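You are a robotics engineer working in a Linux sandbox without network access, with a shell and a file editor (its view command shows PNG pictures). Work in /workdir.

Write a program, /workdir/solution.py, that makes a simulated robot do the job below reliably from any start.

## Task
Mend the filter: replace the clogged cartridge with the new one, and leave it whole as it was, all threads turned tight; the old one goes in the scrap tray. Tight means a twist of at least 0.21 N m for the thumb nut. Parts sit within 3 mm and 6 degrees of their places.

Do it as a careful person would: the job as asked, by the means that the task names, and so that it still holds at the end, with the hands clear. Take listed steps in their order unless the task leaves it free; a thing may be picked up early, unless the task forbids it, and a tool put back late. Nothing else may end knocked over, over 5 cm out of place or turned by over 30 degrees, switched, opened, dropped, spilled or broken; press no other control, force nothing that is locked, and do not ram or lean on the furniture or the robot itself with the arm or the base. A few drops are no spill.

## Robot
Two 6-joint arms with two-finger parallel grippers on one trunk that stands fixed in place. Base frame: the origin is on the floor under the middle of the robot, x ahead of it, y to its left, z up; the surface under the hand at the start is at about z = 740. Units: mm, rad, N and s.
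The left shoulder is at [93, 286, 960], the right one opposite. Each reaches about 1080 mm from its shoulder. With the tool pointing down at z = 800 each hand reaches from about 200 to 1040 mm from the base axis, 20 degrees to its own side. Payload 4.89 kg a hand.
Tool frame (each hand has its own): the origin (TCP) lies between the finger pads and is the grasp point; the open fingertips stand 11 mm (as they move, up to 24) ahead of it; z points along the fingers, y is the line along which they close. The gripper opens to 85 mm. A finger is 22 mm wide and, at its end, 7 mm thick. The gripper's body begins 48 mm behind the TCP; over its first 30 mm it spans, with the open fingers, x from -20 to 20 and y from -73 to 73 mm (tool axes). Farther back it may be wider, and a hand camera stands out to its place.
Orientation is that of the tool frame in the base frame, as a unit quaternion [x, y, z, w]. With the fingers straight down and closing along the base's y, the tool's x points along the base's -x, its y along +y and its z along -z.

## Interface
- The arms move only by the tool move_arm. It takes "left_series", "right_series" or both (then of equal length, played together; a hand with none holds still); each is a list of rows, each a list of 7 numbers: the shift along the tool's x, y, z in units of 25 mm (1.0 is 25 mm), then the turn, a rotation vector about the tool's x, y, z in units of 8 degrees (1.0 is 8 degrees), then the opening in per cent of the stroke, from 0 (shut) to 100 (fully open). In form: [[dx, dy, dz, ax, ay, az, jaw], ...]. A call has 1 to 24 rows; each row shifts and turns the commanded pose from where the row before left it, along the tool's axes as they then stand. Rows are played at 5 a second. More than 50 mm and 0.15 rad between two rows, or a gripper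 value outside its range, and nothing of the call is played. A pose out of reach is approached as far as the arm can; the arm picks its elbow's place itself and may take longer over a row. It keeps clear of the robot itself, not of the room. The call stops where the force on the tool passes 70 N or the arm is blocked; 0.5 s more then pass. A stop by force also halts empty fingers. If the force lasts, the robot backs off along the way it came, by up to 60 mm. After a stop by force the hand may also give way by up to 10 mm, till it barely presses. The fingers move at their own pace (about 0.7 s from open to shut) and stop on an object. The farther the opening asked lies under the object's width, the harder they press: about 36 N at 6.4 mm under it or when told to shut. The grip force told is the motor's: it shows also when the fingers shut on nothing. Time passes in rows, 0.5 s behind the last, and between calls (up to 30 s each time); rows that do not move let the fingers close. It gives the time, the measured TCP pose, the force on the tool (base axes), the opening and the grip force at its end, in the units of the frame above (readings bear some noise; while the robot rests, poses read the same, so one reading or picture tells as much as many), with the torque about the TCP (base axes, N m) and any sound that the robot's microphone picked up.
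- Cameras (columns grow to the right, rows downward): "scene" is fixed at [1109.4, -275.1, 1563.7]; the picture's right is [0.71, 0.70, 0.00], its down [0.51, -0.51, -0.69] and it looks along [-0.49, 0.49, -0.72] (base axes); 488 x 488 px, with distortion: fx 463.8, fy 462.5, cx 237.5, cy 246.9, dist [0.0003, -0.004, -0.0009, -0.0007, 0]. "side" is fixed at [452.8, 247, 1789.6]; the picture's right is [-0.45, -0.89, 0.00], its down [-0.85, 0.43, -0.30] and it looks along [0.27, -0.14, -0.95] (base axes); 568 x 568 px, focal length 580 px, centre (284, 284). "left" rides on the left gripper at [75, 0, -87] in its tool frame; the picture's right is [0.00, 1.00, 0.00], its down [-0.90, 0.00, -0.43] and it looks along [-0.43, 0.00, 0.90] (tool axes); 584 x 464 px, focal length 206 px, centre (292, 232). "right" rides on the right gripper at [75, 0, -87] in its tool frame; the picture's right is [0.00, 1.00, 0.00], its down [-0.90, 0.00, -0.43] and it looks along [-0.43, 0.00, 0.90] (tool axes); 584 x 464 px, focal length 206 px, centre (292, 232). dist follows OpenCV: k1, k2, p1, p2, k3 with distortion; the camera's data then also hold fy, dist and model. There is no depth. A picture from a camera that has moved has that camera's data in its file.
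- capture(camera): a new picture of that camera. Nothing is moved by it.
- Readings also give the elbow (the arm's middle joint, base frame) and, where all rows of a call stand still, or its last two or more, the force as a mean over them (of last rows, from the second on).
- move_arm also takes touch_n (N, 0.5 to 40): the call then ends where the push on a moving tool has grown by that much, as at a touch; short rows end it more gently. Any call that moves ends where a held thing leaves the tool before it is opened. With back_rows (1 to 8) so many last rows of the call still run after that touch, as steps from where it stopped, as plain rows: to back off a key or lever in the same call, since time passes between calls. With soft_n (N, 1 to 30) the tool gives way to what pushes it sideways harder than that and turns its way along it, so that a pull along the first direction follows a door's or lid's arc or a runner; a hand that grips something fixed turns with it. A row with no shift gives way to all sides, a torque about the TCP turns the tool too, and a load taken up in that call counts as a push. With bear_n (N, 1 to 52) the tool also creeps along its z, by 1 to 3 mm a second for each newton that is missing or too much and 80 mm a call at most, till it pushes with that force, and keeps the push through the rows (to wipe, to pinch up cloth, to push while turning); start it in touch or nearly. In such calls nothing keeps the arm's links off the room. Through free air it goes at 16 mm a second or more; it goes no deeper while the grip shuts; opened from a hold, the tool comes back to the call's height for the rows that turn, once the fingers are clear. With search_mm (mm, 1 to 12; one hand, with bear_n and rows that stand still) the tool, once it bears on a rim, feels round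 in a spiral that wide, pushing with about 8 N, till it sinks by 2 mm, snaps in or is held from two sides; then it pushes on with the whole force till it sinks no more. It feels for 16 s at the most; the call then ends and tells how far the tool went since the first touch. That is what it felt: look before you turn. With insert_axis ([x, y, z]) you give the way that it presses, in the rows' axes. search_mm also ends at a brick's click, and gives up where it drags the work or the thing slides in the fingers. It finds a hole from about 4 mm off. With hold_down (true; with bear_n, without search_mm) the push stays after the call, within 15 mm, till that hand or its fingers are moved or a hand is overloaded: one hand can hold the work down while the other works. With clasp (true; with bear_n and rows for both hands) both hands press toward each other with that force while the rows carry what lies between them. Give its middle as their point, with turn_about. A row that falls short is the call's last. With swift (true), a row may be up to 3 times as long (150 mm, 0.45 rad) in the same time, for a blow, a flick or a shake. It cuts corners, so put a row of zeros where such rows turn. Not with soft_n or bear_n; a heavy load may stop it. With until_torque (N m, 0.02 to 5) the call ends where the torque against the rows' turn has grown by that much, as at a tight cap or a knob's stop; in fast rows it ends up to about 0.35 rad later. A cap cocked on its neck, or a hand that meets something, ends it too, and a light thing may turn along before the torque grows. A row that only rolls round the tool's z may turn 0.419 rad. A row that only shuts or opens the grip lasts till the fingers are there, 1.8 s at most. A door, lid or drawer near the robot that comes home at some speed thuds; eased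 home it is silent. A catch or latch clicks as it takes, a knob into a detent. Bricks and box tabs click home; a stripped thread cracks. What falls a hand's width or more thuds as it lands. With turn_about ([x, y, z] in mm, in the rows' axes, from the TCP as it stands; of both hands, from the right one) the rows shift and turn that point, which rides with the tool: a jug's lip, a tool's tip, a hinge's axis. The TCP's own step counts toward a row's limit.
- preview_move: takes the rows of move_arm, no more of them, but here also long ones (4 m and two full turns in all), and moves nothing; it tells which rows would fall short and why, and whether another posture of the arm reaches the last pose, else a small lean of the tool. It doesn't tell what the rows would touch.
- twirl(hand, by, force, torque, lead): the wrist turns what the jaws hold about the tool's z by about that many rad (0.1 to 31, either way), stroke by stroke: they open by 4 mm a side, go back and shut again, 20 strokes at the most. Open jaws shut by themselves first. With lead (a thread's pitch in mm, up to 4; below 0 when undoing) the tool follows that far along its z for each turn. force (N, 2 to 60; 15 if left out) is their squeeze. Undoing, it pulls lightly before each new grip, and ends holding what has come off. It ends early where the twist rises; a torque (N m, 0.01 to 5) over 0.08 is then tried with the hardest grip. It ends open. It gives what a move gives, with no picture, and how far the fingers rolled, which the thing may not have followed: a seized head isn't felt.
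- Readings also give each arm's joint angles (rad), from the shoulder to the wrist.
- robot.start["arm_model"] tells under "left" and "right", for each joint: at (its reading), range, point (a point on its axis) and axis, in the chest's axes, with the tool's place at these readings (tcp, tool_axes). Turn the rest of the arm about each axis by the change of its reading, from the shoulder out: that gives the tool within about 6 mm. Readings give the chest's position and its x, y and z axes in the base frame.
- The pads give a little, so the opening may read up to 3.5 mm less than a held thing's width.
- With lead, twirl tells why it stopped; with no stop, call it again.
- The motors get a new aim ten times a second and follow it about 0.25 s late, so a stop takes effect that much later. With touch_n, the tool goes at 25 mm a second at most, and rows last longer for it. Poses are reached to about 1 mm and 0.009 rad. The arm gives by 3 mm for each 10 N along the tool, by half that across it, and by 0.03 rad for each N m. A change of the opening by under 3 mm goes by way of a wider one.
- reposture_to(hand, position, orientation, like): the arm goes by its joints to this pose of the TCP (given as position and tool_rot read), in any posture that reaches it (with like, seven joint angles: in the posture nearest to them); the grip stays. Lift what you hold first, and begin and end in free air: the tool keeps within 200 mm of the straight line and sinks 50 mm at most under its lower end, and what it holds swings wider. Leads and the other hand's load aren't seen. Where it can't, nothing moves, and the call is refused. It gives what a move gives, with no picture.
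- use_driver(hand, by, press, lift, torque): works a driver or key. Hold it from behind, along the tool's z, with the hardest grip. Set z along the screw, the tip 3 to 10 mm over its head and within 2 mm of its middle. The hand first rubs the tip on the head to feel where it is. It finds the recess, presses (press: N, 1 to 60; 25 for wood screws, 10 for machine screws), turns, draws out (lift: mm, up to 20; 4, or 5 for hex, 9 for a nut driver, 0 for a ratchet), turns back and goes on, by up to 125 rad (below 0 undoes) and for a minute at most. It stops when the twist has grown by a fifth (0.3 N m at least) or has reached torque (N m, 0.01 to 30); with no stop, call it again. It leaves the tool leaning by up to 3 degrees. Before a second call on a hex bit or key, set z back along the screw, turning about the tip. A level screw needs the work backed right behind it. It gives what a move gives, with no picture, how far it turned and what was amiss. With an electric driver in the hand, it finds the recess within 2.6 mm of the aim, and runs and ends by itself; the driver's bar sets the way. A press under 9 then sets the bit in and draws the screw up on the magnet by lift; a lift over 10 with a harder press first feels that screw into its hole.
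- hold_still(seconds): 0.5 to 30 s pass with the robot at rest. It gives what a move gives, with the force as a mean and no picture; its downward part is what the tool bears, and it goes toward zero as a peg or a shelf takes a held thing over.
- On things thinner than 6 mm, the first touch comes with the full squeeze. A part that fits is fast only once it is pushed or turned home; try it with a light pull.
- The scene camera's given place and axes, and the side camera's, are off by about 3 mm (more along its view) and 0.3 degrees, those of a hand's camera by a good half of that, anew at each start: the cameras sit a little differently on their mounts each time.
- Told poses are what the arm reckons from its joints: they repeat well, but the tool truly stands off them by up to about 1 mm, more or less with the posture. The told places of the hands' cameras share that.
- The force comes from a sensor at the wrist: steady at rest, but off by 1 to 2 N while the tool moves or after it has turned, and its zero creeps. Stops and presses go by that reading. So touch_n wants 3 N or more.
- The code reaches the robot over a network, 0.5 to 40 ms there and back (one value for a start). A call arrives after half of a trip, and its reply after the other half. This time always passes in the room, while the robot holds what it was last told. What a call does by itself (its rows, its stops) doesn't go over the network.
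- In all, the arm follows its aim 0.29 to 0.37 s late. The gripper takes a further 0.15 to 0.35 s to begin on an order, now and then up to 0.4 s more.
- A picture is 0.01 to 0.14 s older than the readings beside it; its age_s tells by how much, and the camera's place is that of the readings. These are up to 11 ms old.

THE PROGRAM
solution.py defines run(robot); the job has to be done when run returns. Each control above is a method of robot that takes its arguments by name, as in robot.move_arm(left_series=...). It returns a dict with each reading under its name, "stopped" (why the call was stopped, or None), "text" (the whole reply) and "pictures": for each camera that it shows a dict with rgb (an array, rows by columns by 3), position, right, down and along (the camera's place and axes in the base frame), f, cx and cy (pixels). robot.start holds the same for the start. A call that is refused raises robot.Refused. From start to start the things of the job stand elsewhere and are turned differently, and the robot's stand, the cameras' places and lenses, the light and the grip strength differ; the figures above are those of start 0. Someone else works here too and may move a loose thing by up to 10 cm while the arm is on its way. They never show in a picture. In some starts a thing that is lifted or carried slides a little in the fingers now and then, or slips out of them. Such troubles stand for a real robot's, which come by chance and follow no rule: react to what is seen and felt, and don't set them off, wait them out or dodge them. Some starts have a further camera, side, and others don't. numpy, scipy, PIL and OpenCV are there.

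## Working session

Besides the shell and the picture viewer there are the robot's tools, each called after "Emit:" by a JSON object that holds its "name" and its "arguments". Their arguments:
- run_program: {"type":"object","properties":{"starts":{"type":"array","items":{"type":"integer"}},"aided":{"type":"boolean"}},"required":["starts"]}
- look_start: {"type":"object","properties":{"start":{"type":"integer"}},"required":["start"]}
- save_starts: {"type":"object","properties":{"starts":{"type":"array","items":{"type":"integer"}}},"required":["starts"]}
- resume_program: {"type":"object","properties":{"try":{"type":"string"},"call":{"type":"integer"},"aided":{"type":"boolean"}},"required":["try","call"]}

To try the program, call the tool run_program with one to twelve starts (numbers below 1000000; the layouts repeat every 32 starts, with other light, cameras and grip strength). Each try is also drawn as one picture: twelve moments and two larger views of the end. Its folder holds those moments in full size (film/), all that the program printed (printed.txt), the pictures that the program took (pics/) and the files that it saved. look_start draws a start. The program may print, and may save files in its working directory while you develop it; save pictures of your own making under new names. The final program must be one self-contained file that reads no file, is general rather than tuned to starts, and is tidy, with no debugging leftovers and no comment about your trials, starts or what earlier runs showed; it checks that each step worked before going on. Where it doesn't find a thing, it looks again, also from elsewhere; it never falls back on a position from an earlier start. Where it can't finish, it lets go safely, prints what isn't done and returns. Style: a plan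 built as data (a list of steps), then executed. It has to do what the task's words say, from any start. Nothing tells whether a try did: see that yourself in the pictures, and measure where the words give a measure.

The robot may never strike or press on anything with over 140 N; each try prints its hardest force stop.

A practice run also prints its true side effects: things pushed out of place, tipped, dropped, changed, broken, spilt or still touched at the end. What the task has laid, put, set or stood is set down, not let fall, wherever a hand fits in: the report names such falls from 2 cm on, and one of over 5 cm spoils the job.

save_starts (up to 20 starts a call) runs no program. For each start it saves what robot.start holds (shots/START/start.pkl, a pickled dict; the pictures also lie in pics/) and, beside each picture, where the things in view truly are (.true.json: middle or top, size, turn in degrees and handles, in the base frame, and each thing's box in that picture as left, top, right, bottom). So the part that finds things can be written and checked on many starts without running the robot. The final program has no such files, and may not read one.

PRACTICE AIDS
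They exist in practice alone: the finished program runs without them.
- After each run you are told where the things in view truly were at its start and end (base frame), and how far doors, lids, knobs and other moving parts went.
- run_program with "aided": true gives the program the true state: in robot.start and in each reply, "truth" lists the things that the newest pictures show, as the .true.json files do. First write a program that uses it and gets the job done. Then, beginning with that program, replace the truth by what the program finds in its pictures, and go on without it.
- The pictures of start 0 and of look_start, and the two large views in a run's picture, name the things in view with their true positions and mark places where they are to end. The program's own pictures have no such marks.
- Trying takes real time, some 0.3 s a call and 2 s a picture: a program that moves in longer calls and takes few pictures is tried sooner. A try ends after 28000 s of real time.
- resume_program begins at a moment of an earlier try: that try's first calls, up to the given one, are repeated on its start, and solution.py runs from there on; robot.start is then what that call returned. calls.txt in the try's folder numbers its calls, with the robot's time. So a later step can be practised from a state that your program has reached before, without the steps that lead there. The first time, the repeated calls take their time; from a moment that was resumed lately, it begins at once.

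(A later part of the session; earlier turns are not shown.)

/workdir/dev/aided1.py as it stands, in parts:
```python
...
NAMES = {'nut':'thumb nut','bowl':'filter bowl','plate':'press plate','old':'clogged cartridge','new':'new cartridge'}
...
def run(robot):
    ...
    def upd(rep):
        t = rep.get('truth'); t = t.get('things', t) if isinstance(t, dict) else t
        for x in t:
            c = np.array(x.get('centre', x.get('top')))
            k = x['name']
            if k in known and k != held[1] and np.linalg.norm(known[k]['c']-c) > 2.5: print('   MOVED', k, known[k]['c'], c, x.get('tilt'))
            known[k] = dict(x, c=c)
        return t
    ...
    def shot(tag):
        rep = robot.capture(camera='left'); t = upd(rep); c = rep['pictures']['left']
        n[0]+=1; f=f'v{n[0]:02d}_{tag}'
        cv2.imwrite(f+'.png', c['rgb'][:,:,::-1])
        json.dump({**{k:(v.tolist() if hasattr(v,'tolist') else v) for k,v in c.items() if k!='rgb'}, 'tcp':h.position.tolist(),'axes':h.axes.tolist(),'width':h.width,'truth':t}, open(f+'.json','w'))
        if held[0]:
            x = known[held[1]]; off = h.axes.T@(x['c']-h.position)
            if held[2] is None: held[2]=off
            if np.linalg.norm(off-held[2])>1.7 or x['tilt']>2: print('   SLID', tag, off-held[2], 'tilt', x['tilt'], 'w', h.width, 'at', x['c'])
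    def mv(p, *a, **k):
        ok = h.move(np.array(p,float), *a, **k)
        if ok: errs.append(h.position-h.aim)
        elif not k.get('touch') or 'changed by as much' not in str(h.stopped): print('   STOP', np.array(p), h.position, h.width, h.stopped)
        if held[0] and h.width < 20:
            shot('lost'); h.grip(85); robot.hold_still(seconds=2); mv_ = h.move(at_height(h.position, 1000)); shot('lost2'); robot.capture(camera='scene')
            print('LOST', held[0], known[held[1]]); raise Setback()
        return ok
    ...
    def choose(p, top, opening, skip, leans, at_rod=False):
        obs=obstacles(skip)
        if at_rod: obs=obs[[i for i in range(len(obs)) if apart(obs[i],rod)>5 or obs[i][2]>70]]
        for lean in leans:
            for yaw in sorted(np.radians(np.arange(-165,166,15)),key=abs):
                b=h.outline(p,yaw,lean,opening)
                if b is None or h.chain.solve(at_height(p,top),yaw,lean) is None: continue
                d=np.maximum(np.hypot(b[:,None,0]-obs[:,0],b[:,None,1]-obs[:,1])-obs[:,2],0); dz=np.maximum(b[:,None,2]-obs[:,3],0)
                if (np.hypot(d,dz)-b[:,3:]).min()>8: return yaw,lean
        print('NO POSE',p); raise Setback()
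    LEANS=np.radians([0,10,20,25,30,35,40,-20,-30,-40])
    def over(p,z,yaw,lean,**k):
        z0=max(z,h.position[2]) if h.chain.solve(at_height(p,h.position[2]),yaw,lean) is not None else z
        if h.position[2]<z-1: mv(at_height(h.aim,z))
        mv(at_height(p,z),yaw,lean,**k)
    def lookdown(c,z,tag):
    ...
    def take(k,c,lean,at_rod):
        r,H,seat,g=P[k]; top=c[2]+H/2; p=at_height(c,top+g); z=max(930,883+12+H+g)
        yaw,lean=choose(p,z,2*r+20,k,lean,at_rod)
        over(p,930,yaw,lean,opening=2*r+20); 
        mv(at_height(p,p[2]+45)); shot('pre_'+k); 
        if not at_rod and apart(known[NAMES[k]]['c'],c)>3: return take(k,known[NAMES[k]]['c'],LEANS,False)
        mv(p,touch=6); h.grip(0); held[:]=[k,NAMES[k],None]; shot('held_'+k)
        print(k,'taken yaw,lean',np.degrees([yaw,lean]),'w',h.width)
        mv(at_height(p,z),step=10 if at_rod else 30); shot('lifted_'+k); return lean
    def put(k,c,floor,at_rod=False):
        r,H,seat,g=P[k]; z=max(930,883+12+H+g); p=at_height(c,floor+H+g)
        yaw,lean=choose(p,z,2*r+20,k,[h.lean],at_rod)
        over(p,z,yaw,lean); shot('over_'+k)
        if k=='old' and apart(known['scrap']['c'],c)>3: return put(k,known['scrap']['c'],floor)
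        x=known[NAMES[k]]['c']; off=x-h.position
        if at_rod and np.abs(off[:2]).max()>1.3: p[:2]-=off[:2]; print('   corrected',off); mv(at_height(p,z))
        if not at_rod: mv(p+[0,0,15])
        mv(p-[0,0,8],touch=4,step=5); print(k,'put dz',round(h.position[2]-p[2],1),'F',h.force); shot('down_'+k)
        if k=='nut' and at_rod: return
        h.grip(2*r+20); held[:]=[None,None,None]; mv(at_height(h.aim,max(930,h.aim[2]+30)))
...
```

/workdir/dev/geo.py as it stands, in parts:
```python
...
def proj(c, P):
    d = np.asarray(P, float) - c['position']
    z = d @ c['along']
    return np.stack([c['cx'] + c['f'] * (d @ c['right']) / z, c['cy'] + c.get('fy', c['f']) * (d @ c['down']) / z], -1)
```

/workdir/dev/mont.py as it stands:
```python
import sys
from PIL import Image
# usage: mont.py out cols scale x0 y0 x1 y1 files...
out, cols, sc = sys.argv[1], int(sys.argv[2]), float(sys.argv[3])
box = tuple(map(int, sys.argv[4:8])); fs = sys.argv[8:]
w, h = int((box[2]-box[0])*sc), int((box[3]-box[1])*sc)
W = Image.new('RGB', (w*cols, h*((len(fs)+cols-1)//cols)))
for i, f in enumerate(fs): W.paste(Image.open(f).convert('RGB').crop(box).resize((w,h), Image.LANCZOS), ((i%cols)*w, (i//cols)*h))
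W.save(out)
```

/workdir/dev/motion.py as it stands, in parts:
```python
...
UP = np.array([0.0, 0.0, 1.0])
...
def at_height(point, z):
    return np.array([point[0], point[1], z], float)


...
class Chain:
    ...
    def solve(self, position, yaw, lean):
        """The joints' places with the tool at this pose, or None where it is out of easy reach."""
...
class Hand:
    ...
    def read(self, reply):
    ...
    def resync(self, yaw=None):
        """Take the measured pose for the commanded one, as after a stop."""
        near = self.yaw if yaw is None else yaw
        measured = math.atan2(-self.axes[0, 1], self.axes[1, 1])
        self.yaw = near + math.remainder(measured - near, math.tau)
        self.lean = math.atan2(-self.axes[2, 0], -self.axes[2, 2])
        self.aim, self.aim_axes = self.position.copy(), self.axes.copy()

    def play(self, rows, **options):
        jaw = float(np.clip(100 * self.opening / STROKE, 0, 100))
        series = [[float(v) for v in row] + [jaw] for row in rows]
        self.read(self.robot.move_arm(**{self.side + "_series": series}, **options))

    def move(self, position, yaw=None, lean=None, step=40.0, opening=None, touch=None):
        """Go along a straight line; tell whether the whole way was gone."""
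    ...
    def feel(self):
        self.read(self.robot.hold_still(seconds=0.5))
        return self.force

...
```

Emit:
{"name": "run_program", "arguments": {"starts": [1,16], "aided": true}}

```text
start 1: the program ran to its end; ended at 418 s after 161 calls; force stops 0; side effects: none; picture: runs/009_start1/film.png
truly, at the start (base frame, mm): new cartridge middle [776.0, -47.0, 775.0], turned 153.0 degrees; filter bowl middle [760.0, 100.0, 820.0], turned -90.0 degrees; thumb nut middle [760.0, 100.0, 876.0], turned -90.0 degrees; clogged cartridge middle [760.0, 100.0, 809.0], turned -90.0 degrees; scrap top [657.0, -268.0, 744.0], turned -111.0 degrees; scrap tray middle [657.0, -268.0, 755.0], turned -111.0 degrees
truly, at the end (base frame, mm): new cartridge middle [760.0, 101.0, 809.0], turned 148.0 degrees; press plate middle [760.0, 100.0, 850.0], turned -92.0 degrees; filter bowl middle [762.0, 102.0, 827.0], turned -92.0 degrees; thumb nut middle [760.0, 100.0, 883.0], turned 99.0 degrees; clogged cartridge middle [657.0, -267.0, 779.0], turned -90.0 degrees; scrap top [657.0, -268.0, 744.0], turned -111.0 degrees; leaflet middle [1027.0, 122.0, 873.0], turned -93.0 degrees; scrap tray middle [657.0, -268.0, 755.0], turned -111.0 degrees
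rod [760. 100. 876.] leaflet None
touch nut [760.1 100.5 908.5]
undo 2 it has come off its thread and is still held [760.5  99.6 905.5] 33.3
nut put dz 0.7 F [0.2 1.1 0.9]
bowl taken yaw,lean [0. 0.] w 56.8
bowl put dz 0.5 F [-0.3 -0.2 -0.1]
plate taken yaw,lean [0. 0.] w 36.8
plate put dz 0.2 F [-0.4 -0.7  1.3]
old taken yaw,lean [ 0. 10.] w 40.0
old put dz 0.4 F [-1.4  0.7  0.1]
new taken yaw,lean [0. 0.] w 40.3
new put dz 8.8 F [-1.3  0.2 -1. ]
   MOVED new cartridge [761. 101. 818.] [759. 100. 809.] 0
plate taken yaw,lean [0. 0.] w 36.8
   corrected [ -1.7   0.9 -19.6]
plate put dz 18.7 F [-0.2 -0.5  0.4]
   MOVED press plate [761.  99. 870.] [760. 100. 850.] 0
bowl taken yaw,lean [0. 0.] w 56.8
bowl put dz 22.6 F [ 0.5 -0.9 -1.9]
   MOVED filter bowl [761. 101. 843.] [761. 101. 827.] 3
nut taken yaw,lean [0. 0.] w 32.8
nut put dz 0.0 F [1.  0.3 0.6]
do 2.234 the twist at the wrist rose to the torque asked for [760.2  99.6 898.8]
errs mean [-0.1 -0.1 -0.1] sd [0.7 0.5 0.6] max [2.2 1.3 1.7]

start 16: the program ran to its end; ended at 322 s after 94 calls; force stops 0; side effects: none; picture: runs/009_start16/film.png
truly, at the start (base frame, mm): new cartridge middle [969.0, 37.0, 775.0], turned -98.0 degrees; press plate middle [860.0, 100.0, 850.0], turned -90.0 degrees; filter bowl middle [860.0, 100.0, 820.0], turned -90.0 degrees; thumb nut middle [860.0, 100.0, 876.0], turned -90.0 degrees; clogged cartridge middle [860.0, 100.0, 809.0], turned -90.0 degrees; scrap top [887.0, -94.0, 744.0], turned -52.0 degrees
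truly, at the end (base frame, mm): new cartridge middle [969.0, 37.0, 775.0], turned -98.0 degrees; press plate middle [760.0, 399.0, 746.0], turned -90.0 degrees; filter bowl middle [862.0, 340.0, 787.0], turned -90.0 degrees; thumb nut middle [801.0, 239.0, 749.0], turned -91.0 degrees; clogged cartridge middle [863.0, 84.0, 895.0], turned -99.0 degrees; scrap top [887.0, -94.0, 744.0], turned -52.0 degrees; scrap tray middle [887.0, -94.0, 755.0], turned -52.0 degrees; leaflet middle [1119.0, 65.0, 873.0], turned -90.0 degrees
rod [860. 100. 876.] leaflet None
touch nut [860.3 100.3 909.1]
undo 2 it has come off its thread and is still held [859.9  99.9 906.5] 32.9
nut put dz 2.0 F [-0.9  0.5  1.5]
bowl taken yaw,lean [0. 0.] w 56.9
   SLID over_bowl [-0.3 -1.   3.2] tilt 0 w 56.9 at [861. 338. 939.]
bowl put dz 2.1 F [ 0.3 -1.5  1. ]
   SLID down_bowl [ 0.1 -0.4  2.6] tilt 0 w 56.9 at [861. 340. 787.]
plate taken yaw,lean [0. 0.] w 36.8
plate put dz -1.6 F [-1.  -0.3  0.8]
   SLID down_plate [-0.5  0.1 -2.4] tilt 0 w 36.8 at [760. 399. 746.]
old taken yaw,lean [ 0. 20.] w 40.0
   SLID lifted_old [ 5.3 -0.5 20.2] tilt 4 w 40.4 at [862.  99. 909.]
   STOP [887. -94. 963.] [868.9  37.9 961.6] 0.0 stopped in row 4 (left hand): the held thing left the tool; the commanded pose is now the measured one
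   SLID lost [20.9 45.6 29.7] tilt 35 w 0.0 at [863.  84. 895.]
   SLID lost2 [33.4 41.9 66.3] tilt 35 w 85.2 at [863.  84. 895.]
LOST old {'name': 'clogged cartridge', 'centre': [863.0, 84.0, 895.0], 'size': [41.0, 41.0, 70.0], 'yaw': -99.0, 'tilt': 35, 'foot_top_z': [852.0, 938.0], 'c': array([863.,  84., 895.])}
errs mean [-0.   0.1  0.2] sd [0.3 0.5 0.8] max [0.7 1.  2.7]
```

```bash
cd /workdir; ls runs/009_start16 | tr '\n' ' '; python3 - <<'EOF'
import json,glob,numpy as np
np.set_printoptions(precision=1,suppress=True)
N={'nut':'thumb nut','bowl':'filter bowl','plate':'press plate','old':'clogged cartridge','new':'new cartridge'}
for f in sorted(glob.glob('runs/009_start16/v*.json')):
    j=json.load(open(f)); k=f[:-5].split('_')[-1]
    if k in N:
        t=[x for x in j['truth'] if x['name']==N[k]]
        if t: print(f.split('/')[-1], j['tcp'], t[0]['centre'], t[0]['tilt'], np.array(j['axes']).T@(np.array(t[0]['centre'])-j['tcp']), j['width'])
EOF
cd runs/009_start16; python3 ../../dev/mont.py /tmp/a.png 3 1.3 152 100 432 340 v*held_old.png v*lifted_old.png v*lost.png
```

```text
calls.txt film film.png pics printed.txt solution.py v01_survey.json v01_survey.png v02_survey.json v02_survey.png v03_survey.json v03_survey.png v04_cal.json v04_cal.png v05_cal.json v05_cal.png v06_cal.json v06_cal.png v07_cal.json v07_cal.png v08_cal.json v08_cal.png v09_cal.json v09_cal.png v10_cal.json v10_cal.png v11_held_nut.json v11_held_nut.png v12_lifted_nut.json v12_lifted_nut.png v13_over_nut.json v13_over_nut.png v14_down_nut.json v14_down_nut.png v15_rod.json v15_rod.png v16_pre_bowl.json v16_pre_bowl.png v17_held_bowl.json v17_held_bowl.png v18_lifted_bowl.json v18_lifted_bowl.png v19_over_bowl.json v19_over_bowl.png v20_down_bowl.json v20_down_bowl.png v21_rod.json v21_rod.png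 v22_pre_plate.json v22_pre_plate.png v23_held_plate.json v23_held_plate.png v24_lifted_plate.json v24_lifted_plate.png v25_over_plate.json v25_over_plate.png v26_down_plate.json v26_down_plate.png v27_pre_old.json v27_pre_old.png v28_held_old.json v28_held_old.png v29_lifted_old.json v29_lifted_old.png v30_lost.json v30_lost.png v31_lost2.json v31_lost2.png v11_held_nut.json [859.9, 99.9, 906.5] [860.0, 100.0, 889.0] 1 [-0.1 -0.1 17.5] 32.9
v12_lifted_nut.json [860.1, 100.1, 929.7] [861.0, 99.0, 912.0] 2 [-0.9 -1.1 17.7] 32.9
v13_over_nut.json [800.5, 239.1, 929.5] [802.0, 239.0, 912.0] 2 [-1.5 -0.1 17.5] 32.9
v14_down_nut.json [799.6, 239.8, 767.0] [801.0, 239.0, 749.0] 2 [-1.4 -0.8 18. ] 32.9
v16_pre_bowl.json [859.7, 100.2, 906.2] [860.0, 100.0, 821.0] 0 [-0.3 -0.4 85.2] 76.8
v17_held_bowl.json [859.7, 100.0, 860.5] [860.0, 100.0, 821.0] 0 [-0.3 -0.2 39.5] 56.9
v18_lifted_bowl.json [859.5, 99.9, 982.0] [860.0, 99.0, 942.0] 0 [-0.4 -1.1 40. ] 56.9
v19_over_bowl.json [860.3, 339.0, 981.7] [861.0, 338.0, 939.0] 0 [-0.6 -1.2 42.7] 56.9
v20_down_bowl.json [860.7, 340.4, 829.1] [861.0, 340.0, 787.0] 0 [-0.2 -0.6 42.1] 56.9
v22_pre_plate.json [860.1, 100.6, 916.5] [860.0, 100.0, 850.0] 0 [ 0.1 -0.2 66.5] 57.1
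v23_held_plate.json [860.0, 100.4, 870.8] [860.0, 100.0, 850.0] 0 [ 0.  -0.3 20.8] 36.8
v24_lifted_plate.json [860.0, 100.3, 930.9] [860.0, 100.0, 910.0] 0 [ 0.  -0.2 20.9] 36.8
v25_over_plate.json [759.5, 400.2, 929.9] [760.0, 400.0, 909.0] 0 [-0.5 -0.1 20.9] 36.8
v26_down_plate.json [759.5, 399.3, 764.4] [760.0, 399.0, 746.0] 0 [-0.5 -0.2 18.4] 36.8
v27_pre_old.json [860.0, 99.6, 886.2] [860.0, 100.0, 809.0] 0 [26.2  0.4 72.6] 60.8
v28_held_old.json [859.8, 100.6, 840.9] [860.0, 100.0, 809.0] 0 [10.6 -0.6 30.1] 40.0
v29_lifted_old.json [859.9, 100.1, 961.7] [862.0, 99.0, 909.0] 4 [15.9 -1.1 50.3] 40.4
```

View /tmp/a.png

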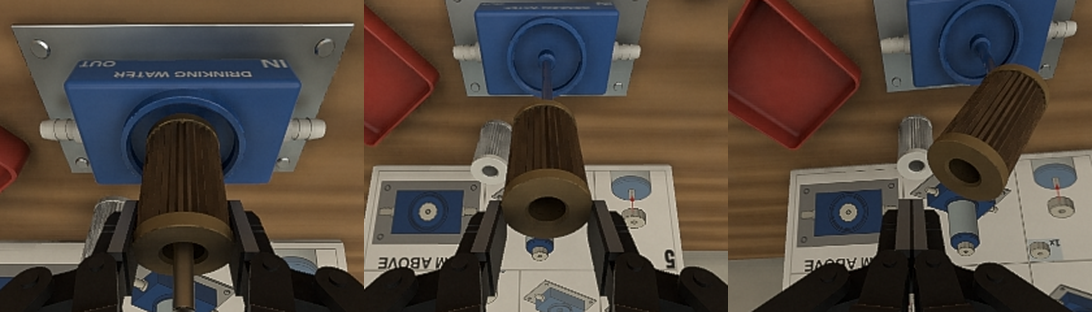

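```bash
cd /workdir; python3 - <<'EOF'
s=open('dev/aided1.py').read()
s=s.replace("""        ok = h.move(np.array(p,float), *a, **k)
""","""        ok = h.move(np.array(p,float), *a, **k)
        watch('mv %s'%np.array(p,float))
""")
s=s.replace("""        if held[0]:
            x = known[held[1]]; off = h.axes.T@(x['c']-h.position)
            if held[2] is None: held[2]=off
            if np.linalg.norm(off-held[2])>1.7 or x['tilt']>2: print('   SLID', tag, off-held[2], 'tilt', x['tilt'], 'w', h.width, 'at', x['c'])
""","""        watch(tag)
    last=[None]
    _read=h.read
    def rd(rep):
        last[0]=rep
        if rep.get('truth'): upd(rep)
        return _read(rep)
    h.read=rd
    def watch(tag):
        if held[0]:
            x = known[held[1]]; off = h.axes.T@(x['c']-h.position)
            if held[2] is None: held[2]=off
            if np.linalg.norm(off-held[2])>1.7 or x['tilt']>3: print('   SLID', last[0]['time'], held[0], tag, off-held[2], 'tilt', x['tilt'], 'w', h.width, 'at', x['c']); held[2]=off
""")
s=s.replace("""        mv(at_height(p,z),step=10 if at_rod else 30); shot('lifted_'+k); return lean""",
"""        mv(at_height(p,z),step=10 if at_rod else 30); shot('lifted_'+k)
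        low=known[NAMES[k]]['c'][2]-H/2
        if at_rod and low<890: mv(h.aim+[0,0,893-low],step=10)
        return lean""")
s=s.replace("""        mv(p-[0,0,8],touch=4,step=5); print(k,'put dz',round(h.position[2]-p[2],1),'F',h.force); shot('down_'+k)
""","""        if at_rod:
            f0=h.feel().copy()
            for tries in range(6):
                mv(at_height(h.aim,p[2]+4),touch=6,step=5) and mv(at_height(h.aim,p[2]-4),touch=4,step=2)
                low=known[NAMES[k]]['c'][2]-H/2-floor
                print('   ins',k,'left',low,'tcp-rod',(h.position-rod)[:2],'part-rod',(known[NAMES[k]]['c']-rod)[:2],'dF',h.feel()-f0)
                if low<1.6: break
                h.play([np.zeros(6)]*2,bear_n=10,search_mm=3,insert_axis=[float(v) for v in h.axes.T@-UP]); h.resync(); watch('search')
                print('   search',[l for l in last[0]['text'].split('\\n') if not l.startswith(('left_','right_','chest','left j','right j'))], 'left',known[NAMES[k]]['c'][2]-H/2-floor,(h.position-rod)[:2],h.force-f0)
        else: mv(p-[0,0,8],touch=3,step=2.5)
        print(k,'put dz',round(h.position[2]-p[2],1),'F',h.force); shot('down_'+k)
""")
s=s.replace("if not at_rod: mv(p+[0,0,15])","if not at_rod: mv(p+[0,0,10+max(0,h.position[2]-x[2]-H/2-g)])")
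s=s.replace("z0=max(z,h.position[2]) if h.chain.solve(at_height(p,h.position[2]),yaw,lean) is not None else z","z=max(z,h.aim[2]) if held[0] and h.chain.solve(at_height(p,h.aim[2]),yaw,lean) is not None else z")
open('dev/aided1.py','w').write(s)
EOF
cat dev/motion.py dev/aided1.py > solution.py
```

```text
(no output)
```

Emit:
{"name": "run_program", "arguments": {"starts": [16,2,3,4,9,13,20,15], "aided": true}}

```text
start 16: the program ran to its end; ended at 603 s after 181 calls; force stops 0; side effects: none; picture: runs/010_start16/film.png
truly, at the start (base frame, mm): new cartridge middle [969.0, 37.0, 775.0], turned -98.0 degrees; press plate middle [860.0, 100.0, 850.0], turned -90.0 degrees; filter bowl middle [860.0, 100.0, 820.0], turned -90.0 degrees; thumb nut middle [860.0, 100.0, 876.0], turned -90.0 degrees; clogged cartridge middle [860.0, 100.0, 809.0], turned -90.0 degrees; scrap top [887.0, -94.0, 744.0], turned -52.0 degrees
truly, at the end (base frame, mm): new cartridge middle [860.0, 99.0, 809.0], turned -98.0 degrees; press plate middle [860.0, 99.0, 850.0], turned -90.0 degrees; filter bowl middle [860.0, 99.0, 820.0], turned -90.0 degrees; thumb nut middle [860.0, 100.0, 876.0], turned -116.0 degrees; clogged cartridge middle [886.0, -95.0, 779.0], turned -105.0 degrees; scrap top [887.0, -94.0, 744.0], turned -52.0 degrees; scrap tray middle [887.0, -94.0, 755.0], turned -52.0 degrees; leaflet middle [1119.0, 65.0, 873.0], turned -90.0 degrees
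rod [860. 100. 876.] leaflet None
touch nut [860.6 100.2 909.1]
   MOVED thumb nut [860. 100. 876.] [860. 100. 879.] 0
   MOVED thumb nut [860. 100. 881.] [860. 100. 889.] 2
undo 2 it has come off its thread and is still held [859.  101.3 905. ] 32.9
   SLID 249.2 nut mv [859.  101.3 930. ] [-1.2 -1.2  0.3] tilt 1 w 32.9 at [859. 100. 913.]
nut put dz 0.0 F [-0.9 -0.5  1.1]
bowl taken yaw,lean [0. 0.] w 56.9
   SLID 274.0 bowl mv [860. 340. 982.] [-0.5  0.9  4.3] tilt 0 w 56.9 at [861. 340. 938.]
bowl put dz 3.2 F [ 0.4 -0.6  1.2]
plate taken yaw,lean [0. 0.] w 36.8
plate put dz 0.1 F [-0.5 -0.1  0.6]
old taken yaw,lean [ 0. 20.] w 40.0
old put dz 0.2 F [-0.1 -0.7 -0.3]
new taken yaw,lean [ 0. 25.] w 41.2
   corrected [  1.6  -0.6 -33.4]
   ins new left 3.0 tcp-rod [-2.7  0.5] part-rod [-1.  0.] dF [ 3.  -1.3  0.4]
   search ['time: 356.9', 'the left tool went since the first touch: [1.8, -1.1, -0.1]'] left 0.0 [-0.9 -0.4] [1.4 0.  7.7]
   ins new left 0.0 tcp-rod [-1.5 -0.6] part-rod [ 0. -1.] dF [0.8 1.5 0.9]
new put dz 0.3 F [0.4 1.6 0.2]
plate taken yaw,lean [0. 0.] w 36.8
   ins plate left 37.0 tcp-rod [ 0.7 -0.6] part-rod [ 1. -1.] dF [ 0.4  0.7 -0.1]
   search ['time: 383.4', 'the left tool went since the first touch: [-0.3, 0.0, -36.7]', 'stopped in row 2 (left hand): it sank and bears again, or is held from two sides; the commanded pose is now the measured one'] left 0.0 [ 0.2 -0.1] [-0.8  0.3  3.2]
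   ins plate left 0.0 tcp-rod [ 0.1 -0.1] part-rod [ 0. -1.] dF [-0.2  0.3  1.1]
plate put dz -1.2 F [ 0.  -0.2  0.5]
bowl taken yaw,lean [0. 0.] w 56.9
   ins bowl left 0.5 tcp-rod [0.9 0.1] part-rod [ 0. -1.] dF [ 1.1 -0.2  1.2]
bowl put dz 1.7 F [ 0.7 -0.3 -0.1]
nut taken yaw,lean [0. 0.] w 32.9
   ins nut left 0.0 tcp-rod [0.6 0.6] part-rod [0. 0.] dF [3.4 2.3 0.2]
nut put dz -0.1 F [ 3.3  2.5 -0.1]
do 18.5 None [859.6 100.5 895.4]
do 15.708 None [859.9 100.7 893.5]
do 3.56 the twist at the wrist rose to the torque asked for [859.8 100.8 893. ]
errs mean [-0.  -0.  -0.1] sd [0.6 0.5 0.8] max [1.7 1.9 3.7]

start 2: the program ran to its end; ended at 596 s after 183 calls; force stops 0; side effects: none; picture: runs/010_start2/film.png
truly, at the start (base frame, mm): new cartridge middle [833.0, 41.0, 775.0], turned -167.0 degrees; press plate middle [810.0, 250.0, 850.0], turned -90.0 degrees; filter bowl middle [810.0, 250.0, 820.0], turned -90.0 degrees; thumb nut middle [810.0, 250.0, 876.0], turned -90.0 degrees; clogged cartridge middle [810.0, 250.0, 809.0], turned -90.0 degrees; scrap top [705.0, 89.0, 744.0], turned 170.0 degrees
truly, at the end (base frame, mm): new cartridge middle [810.0, 250.0, 809.0], turned -167.0 degrees; press plate middle [810.0, 250.0, 850.0], turned -93.0 degrees; filter bowl middle [811.0, 250.0, 820.0], turned -90.0 degrees; thumb nut middle [810.0, 250.0, 876.0], turned -116.0 degrees; clogged cartridge middle [706.0, 88.0, 779.0], turned -90.0 degrees; scrap top [705.0, 89.0, 744.0], turned 170.0 degrees; leaflet middle [1014.0, 133.0, 873.0], turned -88.0 degrees; scrap tray middle [705.0, 89.0, 755.0], turned 170.0 degrees
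rod [810. 250. 876.] leaflet None
touch nut [810.3 249.5 908.7]
   MOVED thumb nut [810. 250. 876.] [810. 250. 879.] 0
   MOVED thumb nut [810. 250. 881.] [810. 250. 889.] 2
undo 2 it has come off its thread and is still held [810.3 250.  906.4] 32.8
nut put dz 1.2 F [ 0.2 -0.2  0.6]
bowl taken yaw,lean [0. 0.] w 56.8
bowl put dz -0.1 F [ 0.2  0.4 -0.3]
plate taken yaw,lean [0. 0.] w 36.8
plate put dz 0.4 F [-0.2  0.2  0.1]
old taken yaw,lean [0. 0.] w 40.0
old put dz 0.0 F [-0.3  0.   0.7]
new taken yaw,lean [0. 0.] w 41.6
   ins new left 0.0 tcp-rod [ 0.2 -0.2] part-rod [0. 0.] dF [0.2 0.3 0.6]
new put dz 0.1 F [0.1 0.  0.1]
   MOVED press plate [811. 490. 746.] [819. 560. 746.] 0
   MOVED press plate [819. 560. 746.] [821. 575. 746.] 0
plate taken yaw,lean [0. 0.] w 36.8
   ins plate left 0.0 tcp-rod [0.7 0.3] part-rod [0. 0.] dF [0.5 0.5 0.3]
plate put dz -1.0 F [0.4 0.3 0.5]
bowl taken yaw,lean [0. 0.] w 56.8
   ins bowl left 0.5 tcp-rod [-0.7 -0.5] part-rod [1. 0.] dF [-0.5 -0.5  1.2]
bowl put dz 1.8 F [-0.2 -0.1  0.3]
nut taken yaw,lean [0. 0.] w 32.8
   ins nut left 0.0 tcp-rod [0. 0.] part-rod [0. 0.] dF [ 0.3 -0.3  0.1]
nut put dz -0.2 F [ 0.1 -0.6 -0.1]
do 18.326 None [810.3 250.  895.8]
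do 15.708 None [810.3 250.2 893.1]
do 3.979 the twist at the wrist rose to the torque asked for [810.  249.8 892.6]
errs mean [-0.1 -0.4  0.2] sd [0.6 0.5 0.9] max [1.8 1.8 2.8]

start 3: the program ran to its end; ended at 601 s after 176 calls; force stops 0; side effects: none; picture: runs/010_start3/film.png
truly, at the start (base frame, mm): new cartridge middle [644.0, 321.0, 775.0], turned 54.0 degrees; press plate middle [760.0, 250.0, 850.0], turned -90.0 degrees; filter bowl middle [760.0, 250.0, 820.0], turned -90.0 degrees; thumb nut middle [760.0, 250.0, 876.0], turned -90.0 degrees; clogged cartridge middle [760.0, 250.0, 809.0], turned -90.0 degrees; scrap top [737.0, -19.0, 744.0], turned -145.0 degrees; scrap tray middle [737.0, -19.0, 755.0], turned -145.0 degrees
truly, at the end (base frame, mm): new cartridge middle [760.0, 251.0, 809.0], turned 54.0 degrees; press plate middle [760.0, 251.0, 850.0], turned -90.0 degrees; filter bowl middle [760.0, 249.0, 820.0], turned -90.0 degrees; thumb nut middle [760.0, 250.0, 876.0], turned -131.0 degrees; clogged cartridge middle [736.0, -19.0, 779.0], turned -90.0 degrees; scrap top [737.0, -19.0, 744.0], turned -145.0 degrees; leaflet middle [986.0, 295.0, 873.0], turned -86.0 degrees; scrap tray middle [737.0, -19.0, 755.0], turned -145.0 degrees
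rod [760. 250. 876.] leaflet {'name': 'leaflet', 'centre': [986.0, 295.0, 873.0], 'size': [420.0, 193.0, 265.0], 'yaw': -86.0, 'tilt': 0, 'foot_top_z': [740.0, 1005.0], 'c': array([986., 295., 873.])}
touch nut [760.2 249.  908.9]
   MOVED thumb nut [760. 250. 876.] [760. 250. 879.] 0
   MOVED thumb nut [760. 250. 881.] [760. 250. 889.] 2
undo 2 it has come off its thread and is still held [760.1 249.7 905.2] 32.7
nut put dz 0.8 F [ 0.  -0.2  0.8]
bowl taken yaw,lean [0. 0.] w 56.7
bowl put dz -1.1 F [-0.4  0.   0.7]
plate taken yaw,lean [0. 0.] w 36.7
plate put dz 0.4 F [0.2 0.1 1. ]
old taken yaw,lean [0. 0.] w 40.0
old put dz -0.4 F [0.1 0.1 0.1]
new taken yaw,lean [0. 0.] w 40.8
   ins new left 0.0 tcp-rod [1.  0.1] part-rod [0. 1.] dF [-0.2 -0.4  0.8]
new put dz 0.3 F [-0.3 -0.1  0.1]
plate taken yaw,lean [0. 0.] w 36.7
   ins plate left 0.0 tcp-rod [-0.2  0.2] part-rod [0. 1.] dF [-0.2 -0.1  0.7]
plate put dz 0.0 F [-0.1 -0.   0.4]
bowl taken yaw,lean [0. 0.] w 56.7
   SLID 389.5 bowl mv [760. 250. 982.] [0.1 0.4 5.9] tilt 0 w 56.7 at [759. 251. 936.]
   corrected [ -1.4   0.5 -46.1]
   ins bowl left 0.5 tcp-rod [ 2.  -0.9] part-rod [ 0. -1.] dF [-0.1  0.   1. ]
bowl put dz 5.3 F [0.2 0.1 0.1]
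nut taken yaw,lean [0. 0.] w 32.7
   ins nut left 8.0 tcp-rod [-0.2  0.7] part-rod [1. 1.] dF [ 0.  -0.3  0.7]
   search ['time: 424.7', 'the left tool went since the first touch: [-0.8, -1.1, -7.4]', 'stops so far: 1', 'stopped in row 2 (left hand): it sank and bears again, or is held from two sides; the commanded pose is now the measured one'] left 0.0 [-0.9 -0.4] [-1.8 -0.7  7.3]
   ins nut left 1.0 tcp-rod [-1.  -0.4] part-rod [0. 0.] dF [0.4 0.5 0.4]
nut put dz 0.6 F [-0.   0.1 -0. ]
do 18.326 None [759.9 249.5 896.2]
do 15.708 None [760.2 249.7 893.4]
do 3.962 the twist at the wrist rose to the torque asked for [759.9 249.7 892.7]
errs mean [ 0.1 -0.3  0.2] sd [1.  0.7 0.8] max [3.3 1.7 2.2]

start 4: the program ran to its end; ended at 597 s after 177 calls; force stops 0; side effects: none; picture: runs/010_start4/film.png
truly, at the start (base frame, mm): new cartridge middle [723.0, 53.0, 775.0], turned -152.0 degrees; press plate middle [810.0, 150.0, 850.0], turned -90.0 degrees; filter bowl middle [810.0, 150.0, 820.0], turned -90.0 degrees; thumb nut middle [810.0, 150.0, 876.0], turned -90.0 degrees; clogged cartridge middle [810.0, 150.0, 809.0], turned -90.0 degrees; scrap top [906.0, -97.0, 744.0], turned -146.0 degrees
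truly, at the end (base frame, mm): new cartridge middle [810.0, 150.0, 809.0], turned -151.0 degrees; press plate middle [809.0, 150.0, 850.0], turned -90.0 degrees; filter bowl middle [810.0, 151.0, 820.0], turned -90.0 degrees; thumb nut middle [810.0, 150.0, 876.0], turned -118.0 degrees; clogged cartridge middle [905.0, -97.0, 779.0], turned -105.0 degrees; scrap top [906.0, -97.0, 744.0], turned -146.0 degrees; leaflet middle [1037.0, 243.0, 873.0], turned -97.0 degrees; scrap tray middle [906.0, -97.0, 755.0], turned -146.0 degrees
rod [810. 150. 876.] leaflet None
touch nut [810.1 150.7 909.3]
   MOVED thumb nut [810. 150. 876.] [810. 150. 879.] 0
   MOVED thumb nut [810. 150. 881.] [810. 150. 889.] 1
undo 2 it has come off its thread and is still held [810.  150.1 906.2] 32.8
nut put dz 1.6 F [0.  0.4 0.4]
bowl taken yaw,lean [0. 0.] w 56.8
bowl put dz 0.0 F [-0.3 -0.3  0.9]
plate taken yaw,lean [0. 0.] w 36.8
plate put dz -0.5 F [ 0.1 -0.2  0.8]
old taken yaw,lean [ 0. 25.] w 40.0
old put dz -0.3 F [ 0.8 -0.7  0.8]
   MOVED new cartridge [723.  53. 775.] [708. 104. 775.] 0
new taken yaw,lean [0. 0.] w 40.3
   ins new left 0.0 tcp-rod [ 0.1 -0.3] part-rod [0. 0.] dF [0.3 0.4 0.9]
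new put dz 0.5 F [-0.1  0.2  0.2]
plate taken yaw,lean [0. 0.] w 36.8
   ins plate left 0.0 tcp-rod [-0.1 -0.2] part-rod [-1.  0.] dF [-0.6 -0.4  0.3]
plate put dz -0.9 F [-0.4 -0.1 -0.2]
bowl taken yaw,lean [0. 0.] w 56.8
   ins bowl left 0.5 tcp-rod [0.6 0.6] part-rod [0. 1.] dF [-0.4  0.   0.7]
bowl put dz 0.0 F [-0.3 -0.  -0.1]
nut taken yaw,lean [0. 0.] w 32.8
   ins nut left 0.0 tcp-rod [-0.6  0.1] part-rod [0. 0.] dF [ 0.6 -0.1  0.5]
nut put dz 0.6 F [ 0.4 -0.2 -0. ]
do 18.5 None [810.4 149.9 895.6]
do 15.708 None [810.3 150.1 893.3]
do 3.491 the twist at the wrist rose to the torque asked for [809.8 150.  892.4]
errs mean [-0.1 -0.1 -0.1] sd [0.7 0.5 0.5] max [2.1 1.3 1.5]

start 9: the program ran to its end; ended at 602 s after 174 calls; force stops 0; side effects: none; picture: runs/010_start9/film.png
truly, at the start (base frame, mm): new cartridge middle [808.0, 223.0, 775.0], turned 59.0 degrees; filter bowl middle [910.0, 200.0, 820.0], turned -90.0 degrees; thumb nut middle [910.0, 200.0, 876.0], turned -90.0 degrees; clogged cartridge middle [910.0, 200.0, 809.0], turned -90.0 degrees; scrap top [774.0, -78.0, 744.0], turned -52.0 degrees; scrap tray middle [774.0, -78.0, 755.0], turned -52.0 degrees
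truly, at the end (base frame, mm): new cartridge middle [910.0, 199.0, 809.0], turned 60.0 degrees; press plate middle [910.0, 200.0, 850.0], turned -90.0 degrees; filter bowl middle [911.0, 200.0, 820.0], turned -90.0 degrees; thumb nut middle [910.0, 200.0, 876.0], turned -114.0 degrees; clogged cartridge middle [776.0, -78.0, 779.0], turned -90.0 degrees; scrap top [774.0, -78.0, 744.0], turned -52.0 degrees; leaflet middle [1146.0, 233.0, 873.0], turned -103.0 degrees; scrap tray middle [774.0, -78.0, 755.0], turned -52.0 degrees
rod [910. 200. 876.] leaflet None
touch nut [910.8 199.6 909. ]
   MOVED thumb nut [910. 200. 876.] [910. 200. 879.] 0
   MOVED thumb nut [910. 200. 881.] [910. 200. 889.] 1
undo 2 it has come off its thread and is still held [910.9 199.7 904.6] 32.8
   SLID 262.1 nut mv [850.  340.  775.7] [ 0.8 -0.4 -2.4] tilt 1 w 32.8 at [850. 340. 763.]
nut put dz -1.4 F [-0.1  0.4  0.8]
bowl taken yaw,lean [0. 0.] w 56.8
bowl put dz 0.4 F [-0.2 -0.4  1. ]
plate taken yaw,lean [0. 0.] w 36.7
   SLID 305.2 plate mv [910. 200. 930.] [ 0.   0.4 -2.2] tilt 0 w 36.7 at [910. 200. 912.]
plate put dz -2.3 F [-0.6 -0.2  0.7]
old taken yaw,lean [0. 0.] w 40.0
old put dz 0.8 F [-0.2 -0.4 -0.7]
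new taken yaw,lean [0. 0.] w 40.5
   ins new left 0.0 tcp-rod [ 0.  -0.6] part-rod [ 0. -1.] dF [0.5 0.6 0.7]
new put dz 1.4 F [0.5 0.3 0. ]
plate taken yaw,lean [0. 0.] w 36.7
   ins plate left 0.0 tcp-rod [-0.4 -0.4] part-rod [0. 0.] dF [-0.6 -0.2  0.2]
plate put dz 0.3 F [0.4 0.1 0.1]
bowl taken yaw,lean [0. 0.] w 56.8
   SLID 395.7 bowl mv [910. 200. 982.] [-0.6  0.7  2.6] tilt 1 w 56.8 at [911. 200. 939.]
   ins bowl left 0.5 tcp-rod [0.1 0.1] part-rod [1. 0.] dF [0.1 0.1 1.1]
bowl put dz 3.0 F [ 0.3  0.5 -0.1]
nut taken yaw,lean [0. 0.] w 32.8
   corrected [  1.5  -0.5 -15.9]
   ins nut left 0.0 tcp-rod [-1.1 -0.4] part-rod [0. 0.] dF [-0.  -0.2  0.2]
nut put dz 0.2 F [-0.2  0.2  0.2]
do 18.5 None [910.2 199.7 897. ]
do 15.708 None [909.6 199.3 894.8]
do 3.508 the twist at the wrist rose to the torque asked for [909.7 199.5 894.1]
errs mean [-0.  -0.3  0.1] sd [0.6 0.4 0.7] max [1.7 1.3 2.2]

start 13: the program ran to its end; ended at 610 s after 176 calls; force stops 0; side effects: none; picture: runs/010_start13/film.png
truly, at the start (base frame, mm): new cartridge middle [870.0, 190.0, 775.0], turned 60.0 degrees; press plate middle [760.0, 150.0, 850.0], turned -90.0 degrees; filter bowl middle [760.0, 150.0, 820.0], turned -90.0 degrees; thumb nut middle [760.0, 150.0, 876.0], turned -90.0 degrees; clogged cartridge middle [760.0, 150.0, 809.0], turned -90.0 degrees; scrap top [685.0, -71.0, 744.0], turned 90.0 degrees; scrap tray middle [685.0, -71.0, 755.0], turned 90.0 degrees
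truly, at the end (base frame, mm): new cartridge middle [760.0, 151.0, 809.0], turned 60.0 degrees; press plate middle [760.0, 151.0, 850.0], turned -90.0 degrees; filter bowl middle [760.0, 150.0, 820.0], turned -90.0 degrees; thumb nut middle [760.0, 150.0, 876.0], turned -114.0 degrees; clogged cartridge middle [685.0, -71.0, 779.0], turned -90.0 degrees; scrap top [685.0, -71.0, 744.0], turned 90.0 degrees; leaflet middle [1026.0, 170.0, 873.0], turned -87.0 degrees; scrap tray middle [685.0, -71.0, 755.0], turned 90.0 degrees
rod [760. 150. 876.] leaflet None
touch nut [759.8 150.1 909. ]
   MOVED thumb nut [760. 150. 876.] [760. 150. 879.] 0
   MOVED thumb nut [760. 150. 881.] [760. 150. 889.] 2
undo 2 it has come off its thread and is still held [759.  149.7 905.4] 32.8
   SLID 261.5 nut mv [759.  149.7 930. ] [-1.7  1.3  0.5] tilt 1 w 32.8 at [760. 150. 913.]
nut put dz 0.7 F [0.9 0.2 0.9]
bowl taken yaw,lean [0. 0.] w 56.8
bowl put dz 0.4 F [-0.5 -0.1 -0.2]
plate taken yaw,lean [0. 0.] w 36.8
plate put dz 0.3 F [0.1 0.4 1.2]
old taken yaw,lean [0. 0.] w 40.0
old put dz 0.5 F [-0.2  0.2  0.9]
new taken yaw,lean [0. 0.] w 40.0
   ins new left 0.0 tcp-rod [0.  0.3] part-rod [0. 1.] dF [-0.7 -0.4  1. ]
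new put dz 0.2 F [ 0.  -0.1  0.4]
plate taken yaw,lean [0. 0.] w 36.8
   ins plate left 19.0 tcp-rod [-0.6 -0.3] part-rod [1. 0.] dF [-1.1 -0.1 -0.2]
   search ['time: 382.7', 'the left tool went since the first touch: [-1.2, 0.7, 0.3]', 'stopped in row 2 (left hand): it sank and bears again, or is held from two sides; the commanded pose is now the measured one'] left 0.0 [-1.9  0.8] [-0.9 -0.2  5.9]
   ins plate left 0.0 tcp-rod [-1.8  0.5] part-rod [0. 1.] dF [-0.9 -0.4  0.7]
plate put dz 0.6 F [-0.4 -0.2  0.7]
bowl taken yaw,lean [0. 0.] w 56.8
   ins bowl left 0.5 tcp-rod [-0.8 -0.4] part-rod [0. 0.] dF [ 0.7 -0.2  1.6]
bowl put dz 0.7 F [ 0.1  0.2 -0.2]
nut taken yaw,lean [0. 0.] w 32.8
   ins nut left 0.0 tcp-rod [-0.1 -0.1] part-rod [0. 0.] dF [ 0.7 -0.2 -1.2]
nut put dz 0.2 F [ 0.7  0.1 -0.3]
do 18.5 None [759.4 149.9 895.3]
do 15.708 None [759.4 149.7 893.4]
do 3.473 the twist at the wrist rose to the torque asked for [759.7 149.7 892.9]
errs mean [-0.2  0.1  0.2] sd [0.4 0.3 0.4] max [1.3 1.  1.4]

start 20: the program ran to its end; ended at 329 s after 95 calls; force stops 0; side effects: none; picture: runs/010_start20/film.png
truly, at the start (base frame, mm): new cartridge middle [690.0, 114.0, 775.0], turned -84.0 degrees; press plate middle [610.0, 100.0, 850.0], turned -90.0 degrees; filter bowl middle [610.0, 100.0, 820.0], turned -90.0 degrees; thumb nut middle [610.0, 100.0, 876.0], turned -90.0 degrees; clogged cartridge middle [610.0, 100.0, 809.0], turned -90.0 degrees; scrap top [477.0, -174.0, 744.0], turned -46.0 degrees; scrap tray middle [477.0, -174.0, 755.0], turned -46.0 degrees
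truly, at the end (base frame, mm): new cartridge middle [690.0, 114.0, 775.0], turned -84.0 degrees; press plate middle [611.0, 339.0, 746.0], turned -90.0 degrees; filter bowl middle [490.0, 340.0, 787.0], turned -90.0 degrees; thumb nut middle [551.0, 240.0, 749.0], turned -90.0 degrees; clogged cartridge middle [478.0, -174.0, 779.0], turned -90.0 degrees; scrap top [477.0, -174.0, 744.0], turned -46.0 degrees; leaflet middle [859.0, 21.0, 873.0], turned -90.0 degrees; scrap tray middle [477.0, -174.0, 755.0], turned -46.0 degrees
rod [610. 100. 876.] leaflet {'name': 'leaflet', 'centre': [859.0, 21.0, 873.0], 'size': [420.0, 193.0, 265.0], 'yaw': -90.0, 'tilt': 0, 'foot_top_z': [740.0, 1005.0], 'c': array([859.,  21., 873.])}
touch nut [610.5 100.5 908.5]
   MOVED thumb nut [610. 100. 876.] [610. 100. 879.] 0
   MOVED thumb nut [610. 100. 881.] [610. 100. 888.] 1
undo 2 it has come off its thread and is still held [610.1 100.2 906.6] 32.8
   SLID 258.1 nut mv [610.1 100.2 930. ] [-0.2  0.1 -3.7] tilt 1 w 32.8 at [610. 100. 915.]
nut put dz -0.5 F [ 1.3 -0.7  0.8]
bowl taken yaw,lean [0. 0.] w 56.8
   SLID 281.8 bowl mv [490.  340.  837.7] [-0.1 -0.2  4.4] tilt 0 w 56.8 at [490. 340. 793.]
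bowl put dz 4.8 F [ 0.2  0.1 -0.5]
plate taken yaw,lean [0. 0.] w 36.8
plate put dz 0.4 F [ 0.7  0.5 -0.2]
old taken yaw,lean [0. 0.] w 40.0
old put dz 0.2 F [-0.2  0.1  0.7]
NO POSE [690. 114. 808.]
errs mean [-0.2  0.1  0.3] sd [0.5 0.4 0.4] max [1.2 1.4 1.1]

start 15: the program ran to its end; ended at 602 s after 178 calls; force stops 0; side effects: none; picture: runs/010_start15/film.png
truly, at the start (base frame, mm): new cartridge middle [921.0, -54.0, 775.0], turned -22.0 degrees; press plate middle [860.0, 150.0, 850.0], turned -90.0 degrees; filter bowl middle [860.0, 150.0, 820.0], turned -90.0 degrees; thumb nut middle [860.0, 150.0, 876.0], turned -90.0 degrees; clogged cartridge middle [860.0, 150.0, 809.0], turned -90.0 degrees; scrap top [787.0, -97.0, 744.0], turned -77.0 degrees; scrap tray middle [787.0, -97.0, 755.0], turned -77.0 degrees
truly, at the end (base frame, mm): new cartridge middle [859.0, 149.0, 809.0], turned -22.0 degrees; press plate middle [859.0, 150.0, 850.0], turned -90.0 degrees; filter bowl middle [859.0, 150.0, 820.0], turned -90.0 degrees; thumb nut middle [860.0, 150.0, 876.0], turned -115.0 degrees; clogged cartridge middle [788.0, -97.0, 779.0], turned -90.0 degrees; scrap top [787.0, -97.0, 744.0], turned -77.0 degrees; leaflet middle [1096.0, 240.0, 873.0], turned -94.0 degrees; scrap tray middle [787.0, -97.0, 755.0], turned -77.0 degrees
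rod [860. 150. 876.] leaflet None
touch nut [860.1 150.7 909.1]
   MOVED thumb nut [860. 150. 876.] [860. 150. 879.] 0
   MOVED thumb nut [860. 150. 881.] [860. 150. 889.] 2
undo 2 it has come off its thread and is still held [860.7 149.7 907.7] 32.8
nut put dz 2.9 F [0.4 0.3 0.8]
bowl taken yaw,lean [0. 0.] w 56.9
bowl put dz -0.7 F [-0.1 -0.5  0. ]
plate taken yaw,lean [0. 0.] w 36.7
plate put dz 0.9 F [ 0.4 -0.1  1.2]
old taken yaw,lean [ 0. 10.] w 40.2
old put dz 0.0 F [-0.6 -0.1 -0.4]
new taken yaw,lean [ 0. 25.] w 41.3
   ins new left 0.0 tcp-rod [-0.5 -0.6] part-rod [-1. -1.] dF [0.  0.5 0.1]
new put dz 0.6 F [ 0.2 -0.1  0.2]
plate taken yaw,lean [0. 0.] w 36.7
   corrected [  1.7   0.3 -18.6]
   ins plate left 0.0 tcp-rod [-2.4  0.3] part-rod [-1.  0.] dF [ 0.2 -0.6  0.6]
plate put dz -1.6 F [ 0.4 -0.3  0.4]
bowl taken yaw,lean [0. 0.] w 56.9
   corrected [  1.4  -0.3 -40.6]
   ins bowl left 0.5 tcp-rod [-1.4 -0.1] part-rod [-1.  0.] dF [-0.3  0.4  1.5]
bowl put dz 0.2 F [0.2 0.1 0.6]
nut taken yaw,lean [0. 0.] w 32.8
   ins nut left 0.0 tcp-rod [-0.7 -0.2] part-rod [0. 0.] dF [0.9 0.3 0.7]
nut put dz 0.6 F [0.3 0.4 0.1]
do 18.5 None [860.2 149.5 895.8]
do 15.708 None [860.1 149.9 893.3]
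do 3.491 the twist at the wrist rose to the torque asked for [860.4 149.7 892.4]
errs mean [-0.4  0.   0.1] sd [0.7 0.5 0.7] max [2.3 1.1 2. ]
```

```bash
cd /workdir
cat > dev/data.py <<'EOF'
import json, glob, numpy as np, cv2
NAMES = {'nut':'thumb nut','bowl':'filter bowl','plate':'press plate','old':'clogged cartridge','new':'new cartridge'}
def load(f):
    c = json.load(open(f[:-4] + '.json'))
    for k in ('position','right','down','along','tcp','axes'):
        if k in c: c[k] = np.array(c[k])
    c['rgb'] = cv2.imread(f)[:, :, ::-1].copy()
    c['T'] = {t['name']: t for t in c.get('truth', [])}
    return c
EOF
python3 - <<'EOF'
import sys; sys.path.insert(0,'dev')
from data import *; from geo import proj
np.set_printoptions(precision=2,suppress=True,linewidth=200)
def samp(c,ctr,r,z):
    a=np.linspace(0,6.28,24,endpoint=False); uv=proj(c,np.c_[ctr[0]+r*np.cos(a),ctr[1]+r*np.sin(a),np.full(24,z)]).round().astype(int)
    return np.median(c['rgb'][uv[:,1].clip(0,463),uv[:,0].clip(0,583)],0).astype(int)
for d in sorted(glob.glob('runs/010_*')):
    row=[]
    for k,r,z in (('new',15,810),('plate',12,752),('bowl',18,833),('nut',10,758)):
        f=glob.glob(d+f'/v*pre_{k}.png'); f=sorted(f)[-1] if f else None
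        if not f or (k!='new' and len(glob.glob(d+'/v*pre_new.png'))==0): continue
        c=load(f); ctr=c['T'][NAMES[k]]['centre']; row.append((k,samp(c,ctr,r,z)))
        if k=='plate': row.append(('wood',samp(c,ctr,50,740)))
    c=load(sorted(glob.glob(d+'/v*down_old.png'))[0]); row.append(('old',samp(c,c['T'][NAMES['old']]['centre'],15,814)))
    c=load(sorted(glob.glob(d+'/v*survey.png'))[2]); row.append(('tray',samp(c,c['T']['scrap']['top'],30,744)))
    print(d[9:],*[f'{k}{v}' for k,v in row])
EOF
cd runs; python3 ../dev/mont.py /tmp/a.png 3 0.75 0 0 584 464 010_start16/v0[123]*.png 010_start20/v0[123]*.png
```

```text
start13 new[223 214 192] plate[52 53 49] wood[139 104  69] bowl[ 47  79 123] nut[218 210 188] old[68 55 36] tray[150  61  48]
start15 new[125 123 104] plate[36 38 35] wood[97 74 46] bowl[ 38  65 100] nut[145 143 126] old[44 36 22] tray[106  43  34]
start16 new[136 130 116] plate[40 40 39] wood[117  88  55] bowl[ 40  65 101] nut[153 148 135] old[45 36 22] tray[116  46  37]
start2 new[153 155 141] plate[42 45 44] wood[113  89  59] bowl[ 42  73 116] nut[182 185 170] old[60 51 36] tray[134  57  47]
start20 old[55 41 25] tray[145  62  48]
start3 new[115 113 100] plate[26 28 24] wood[73 54 34] bowl[24 47 71] nut[124 121 107] old[34 28 16] tray[95 38 30]
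start4 new[156 148 127] plate[41 39 34] wood[116  83  50] bowl[ 44  74 113] nut[189 179 156] old[48 35 18] tray[124  42  30]
start9 new[164 154 140] plate[51 49 46] wood[124  90  59] bowl[ 39  65 105] nut[176 164 150] old[51 39 26] tray[144  56  45]
```

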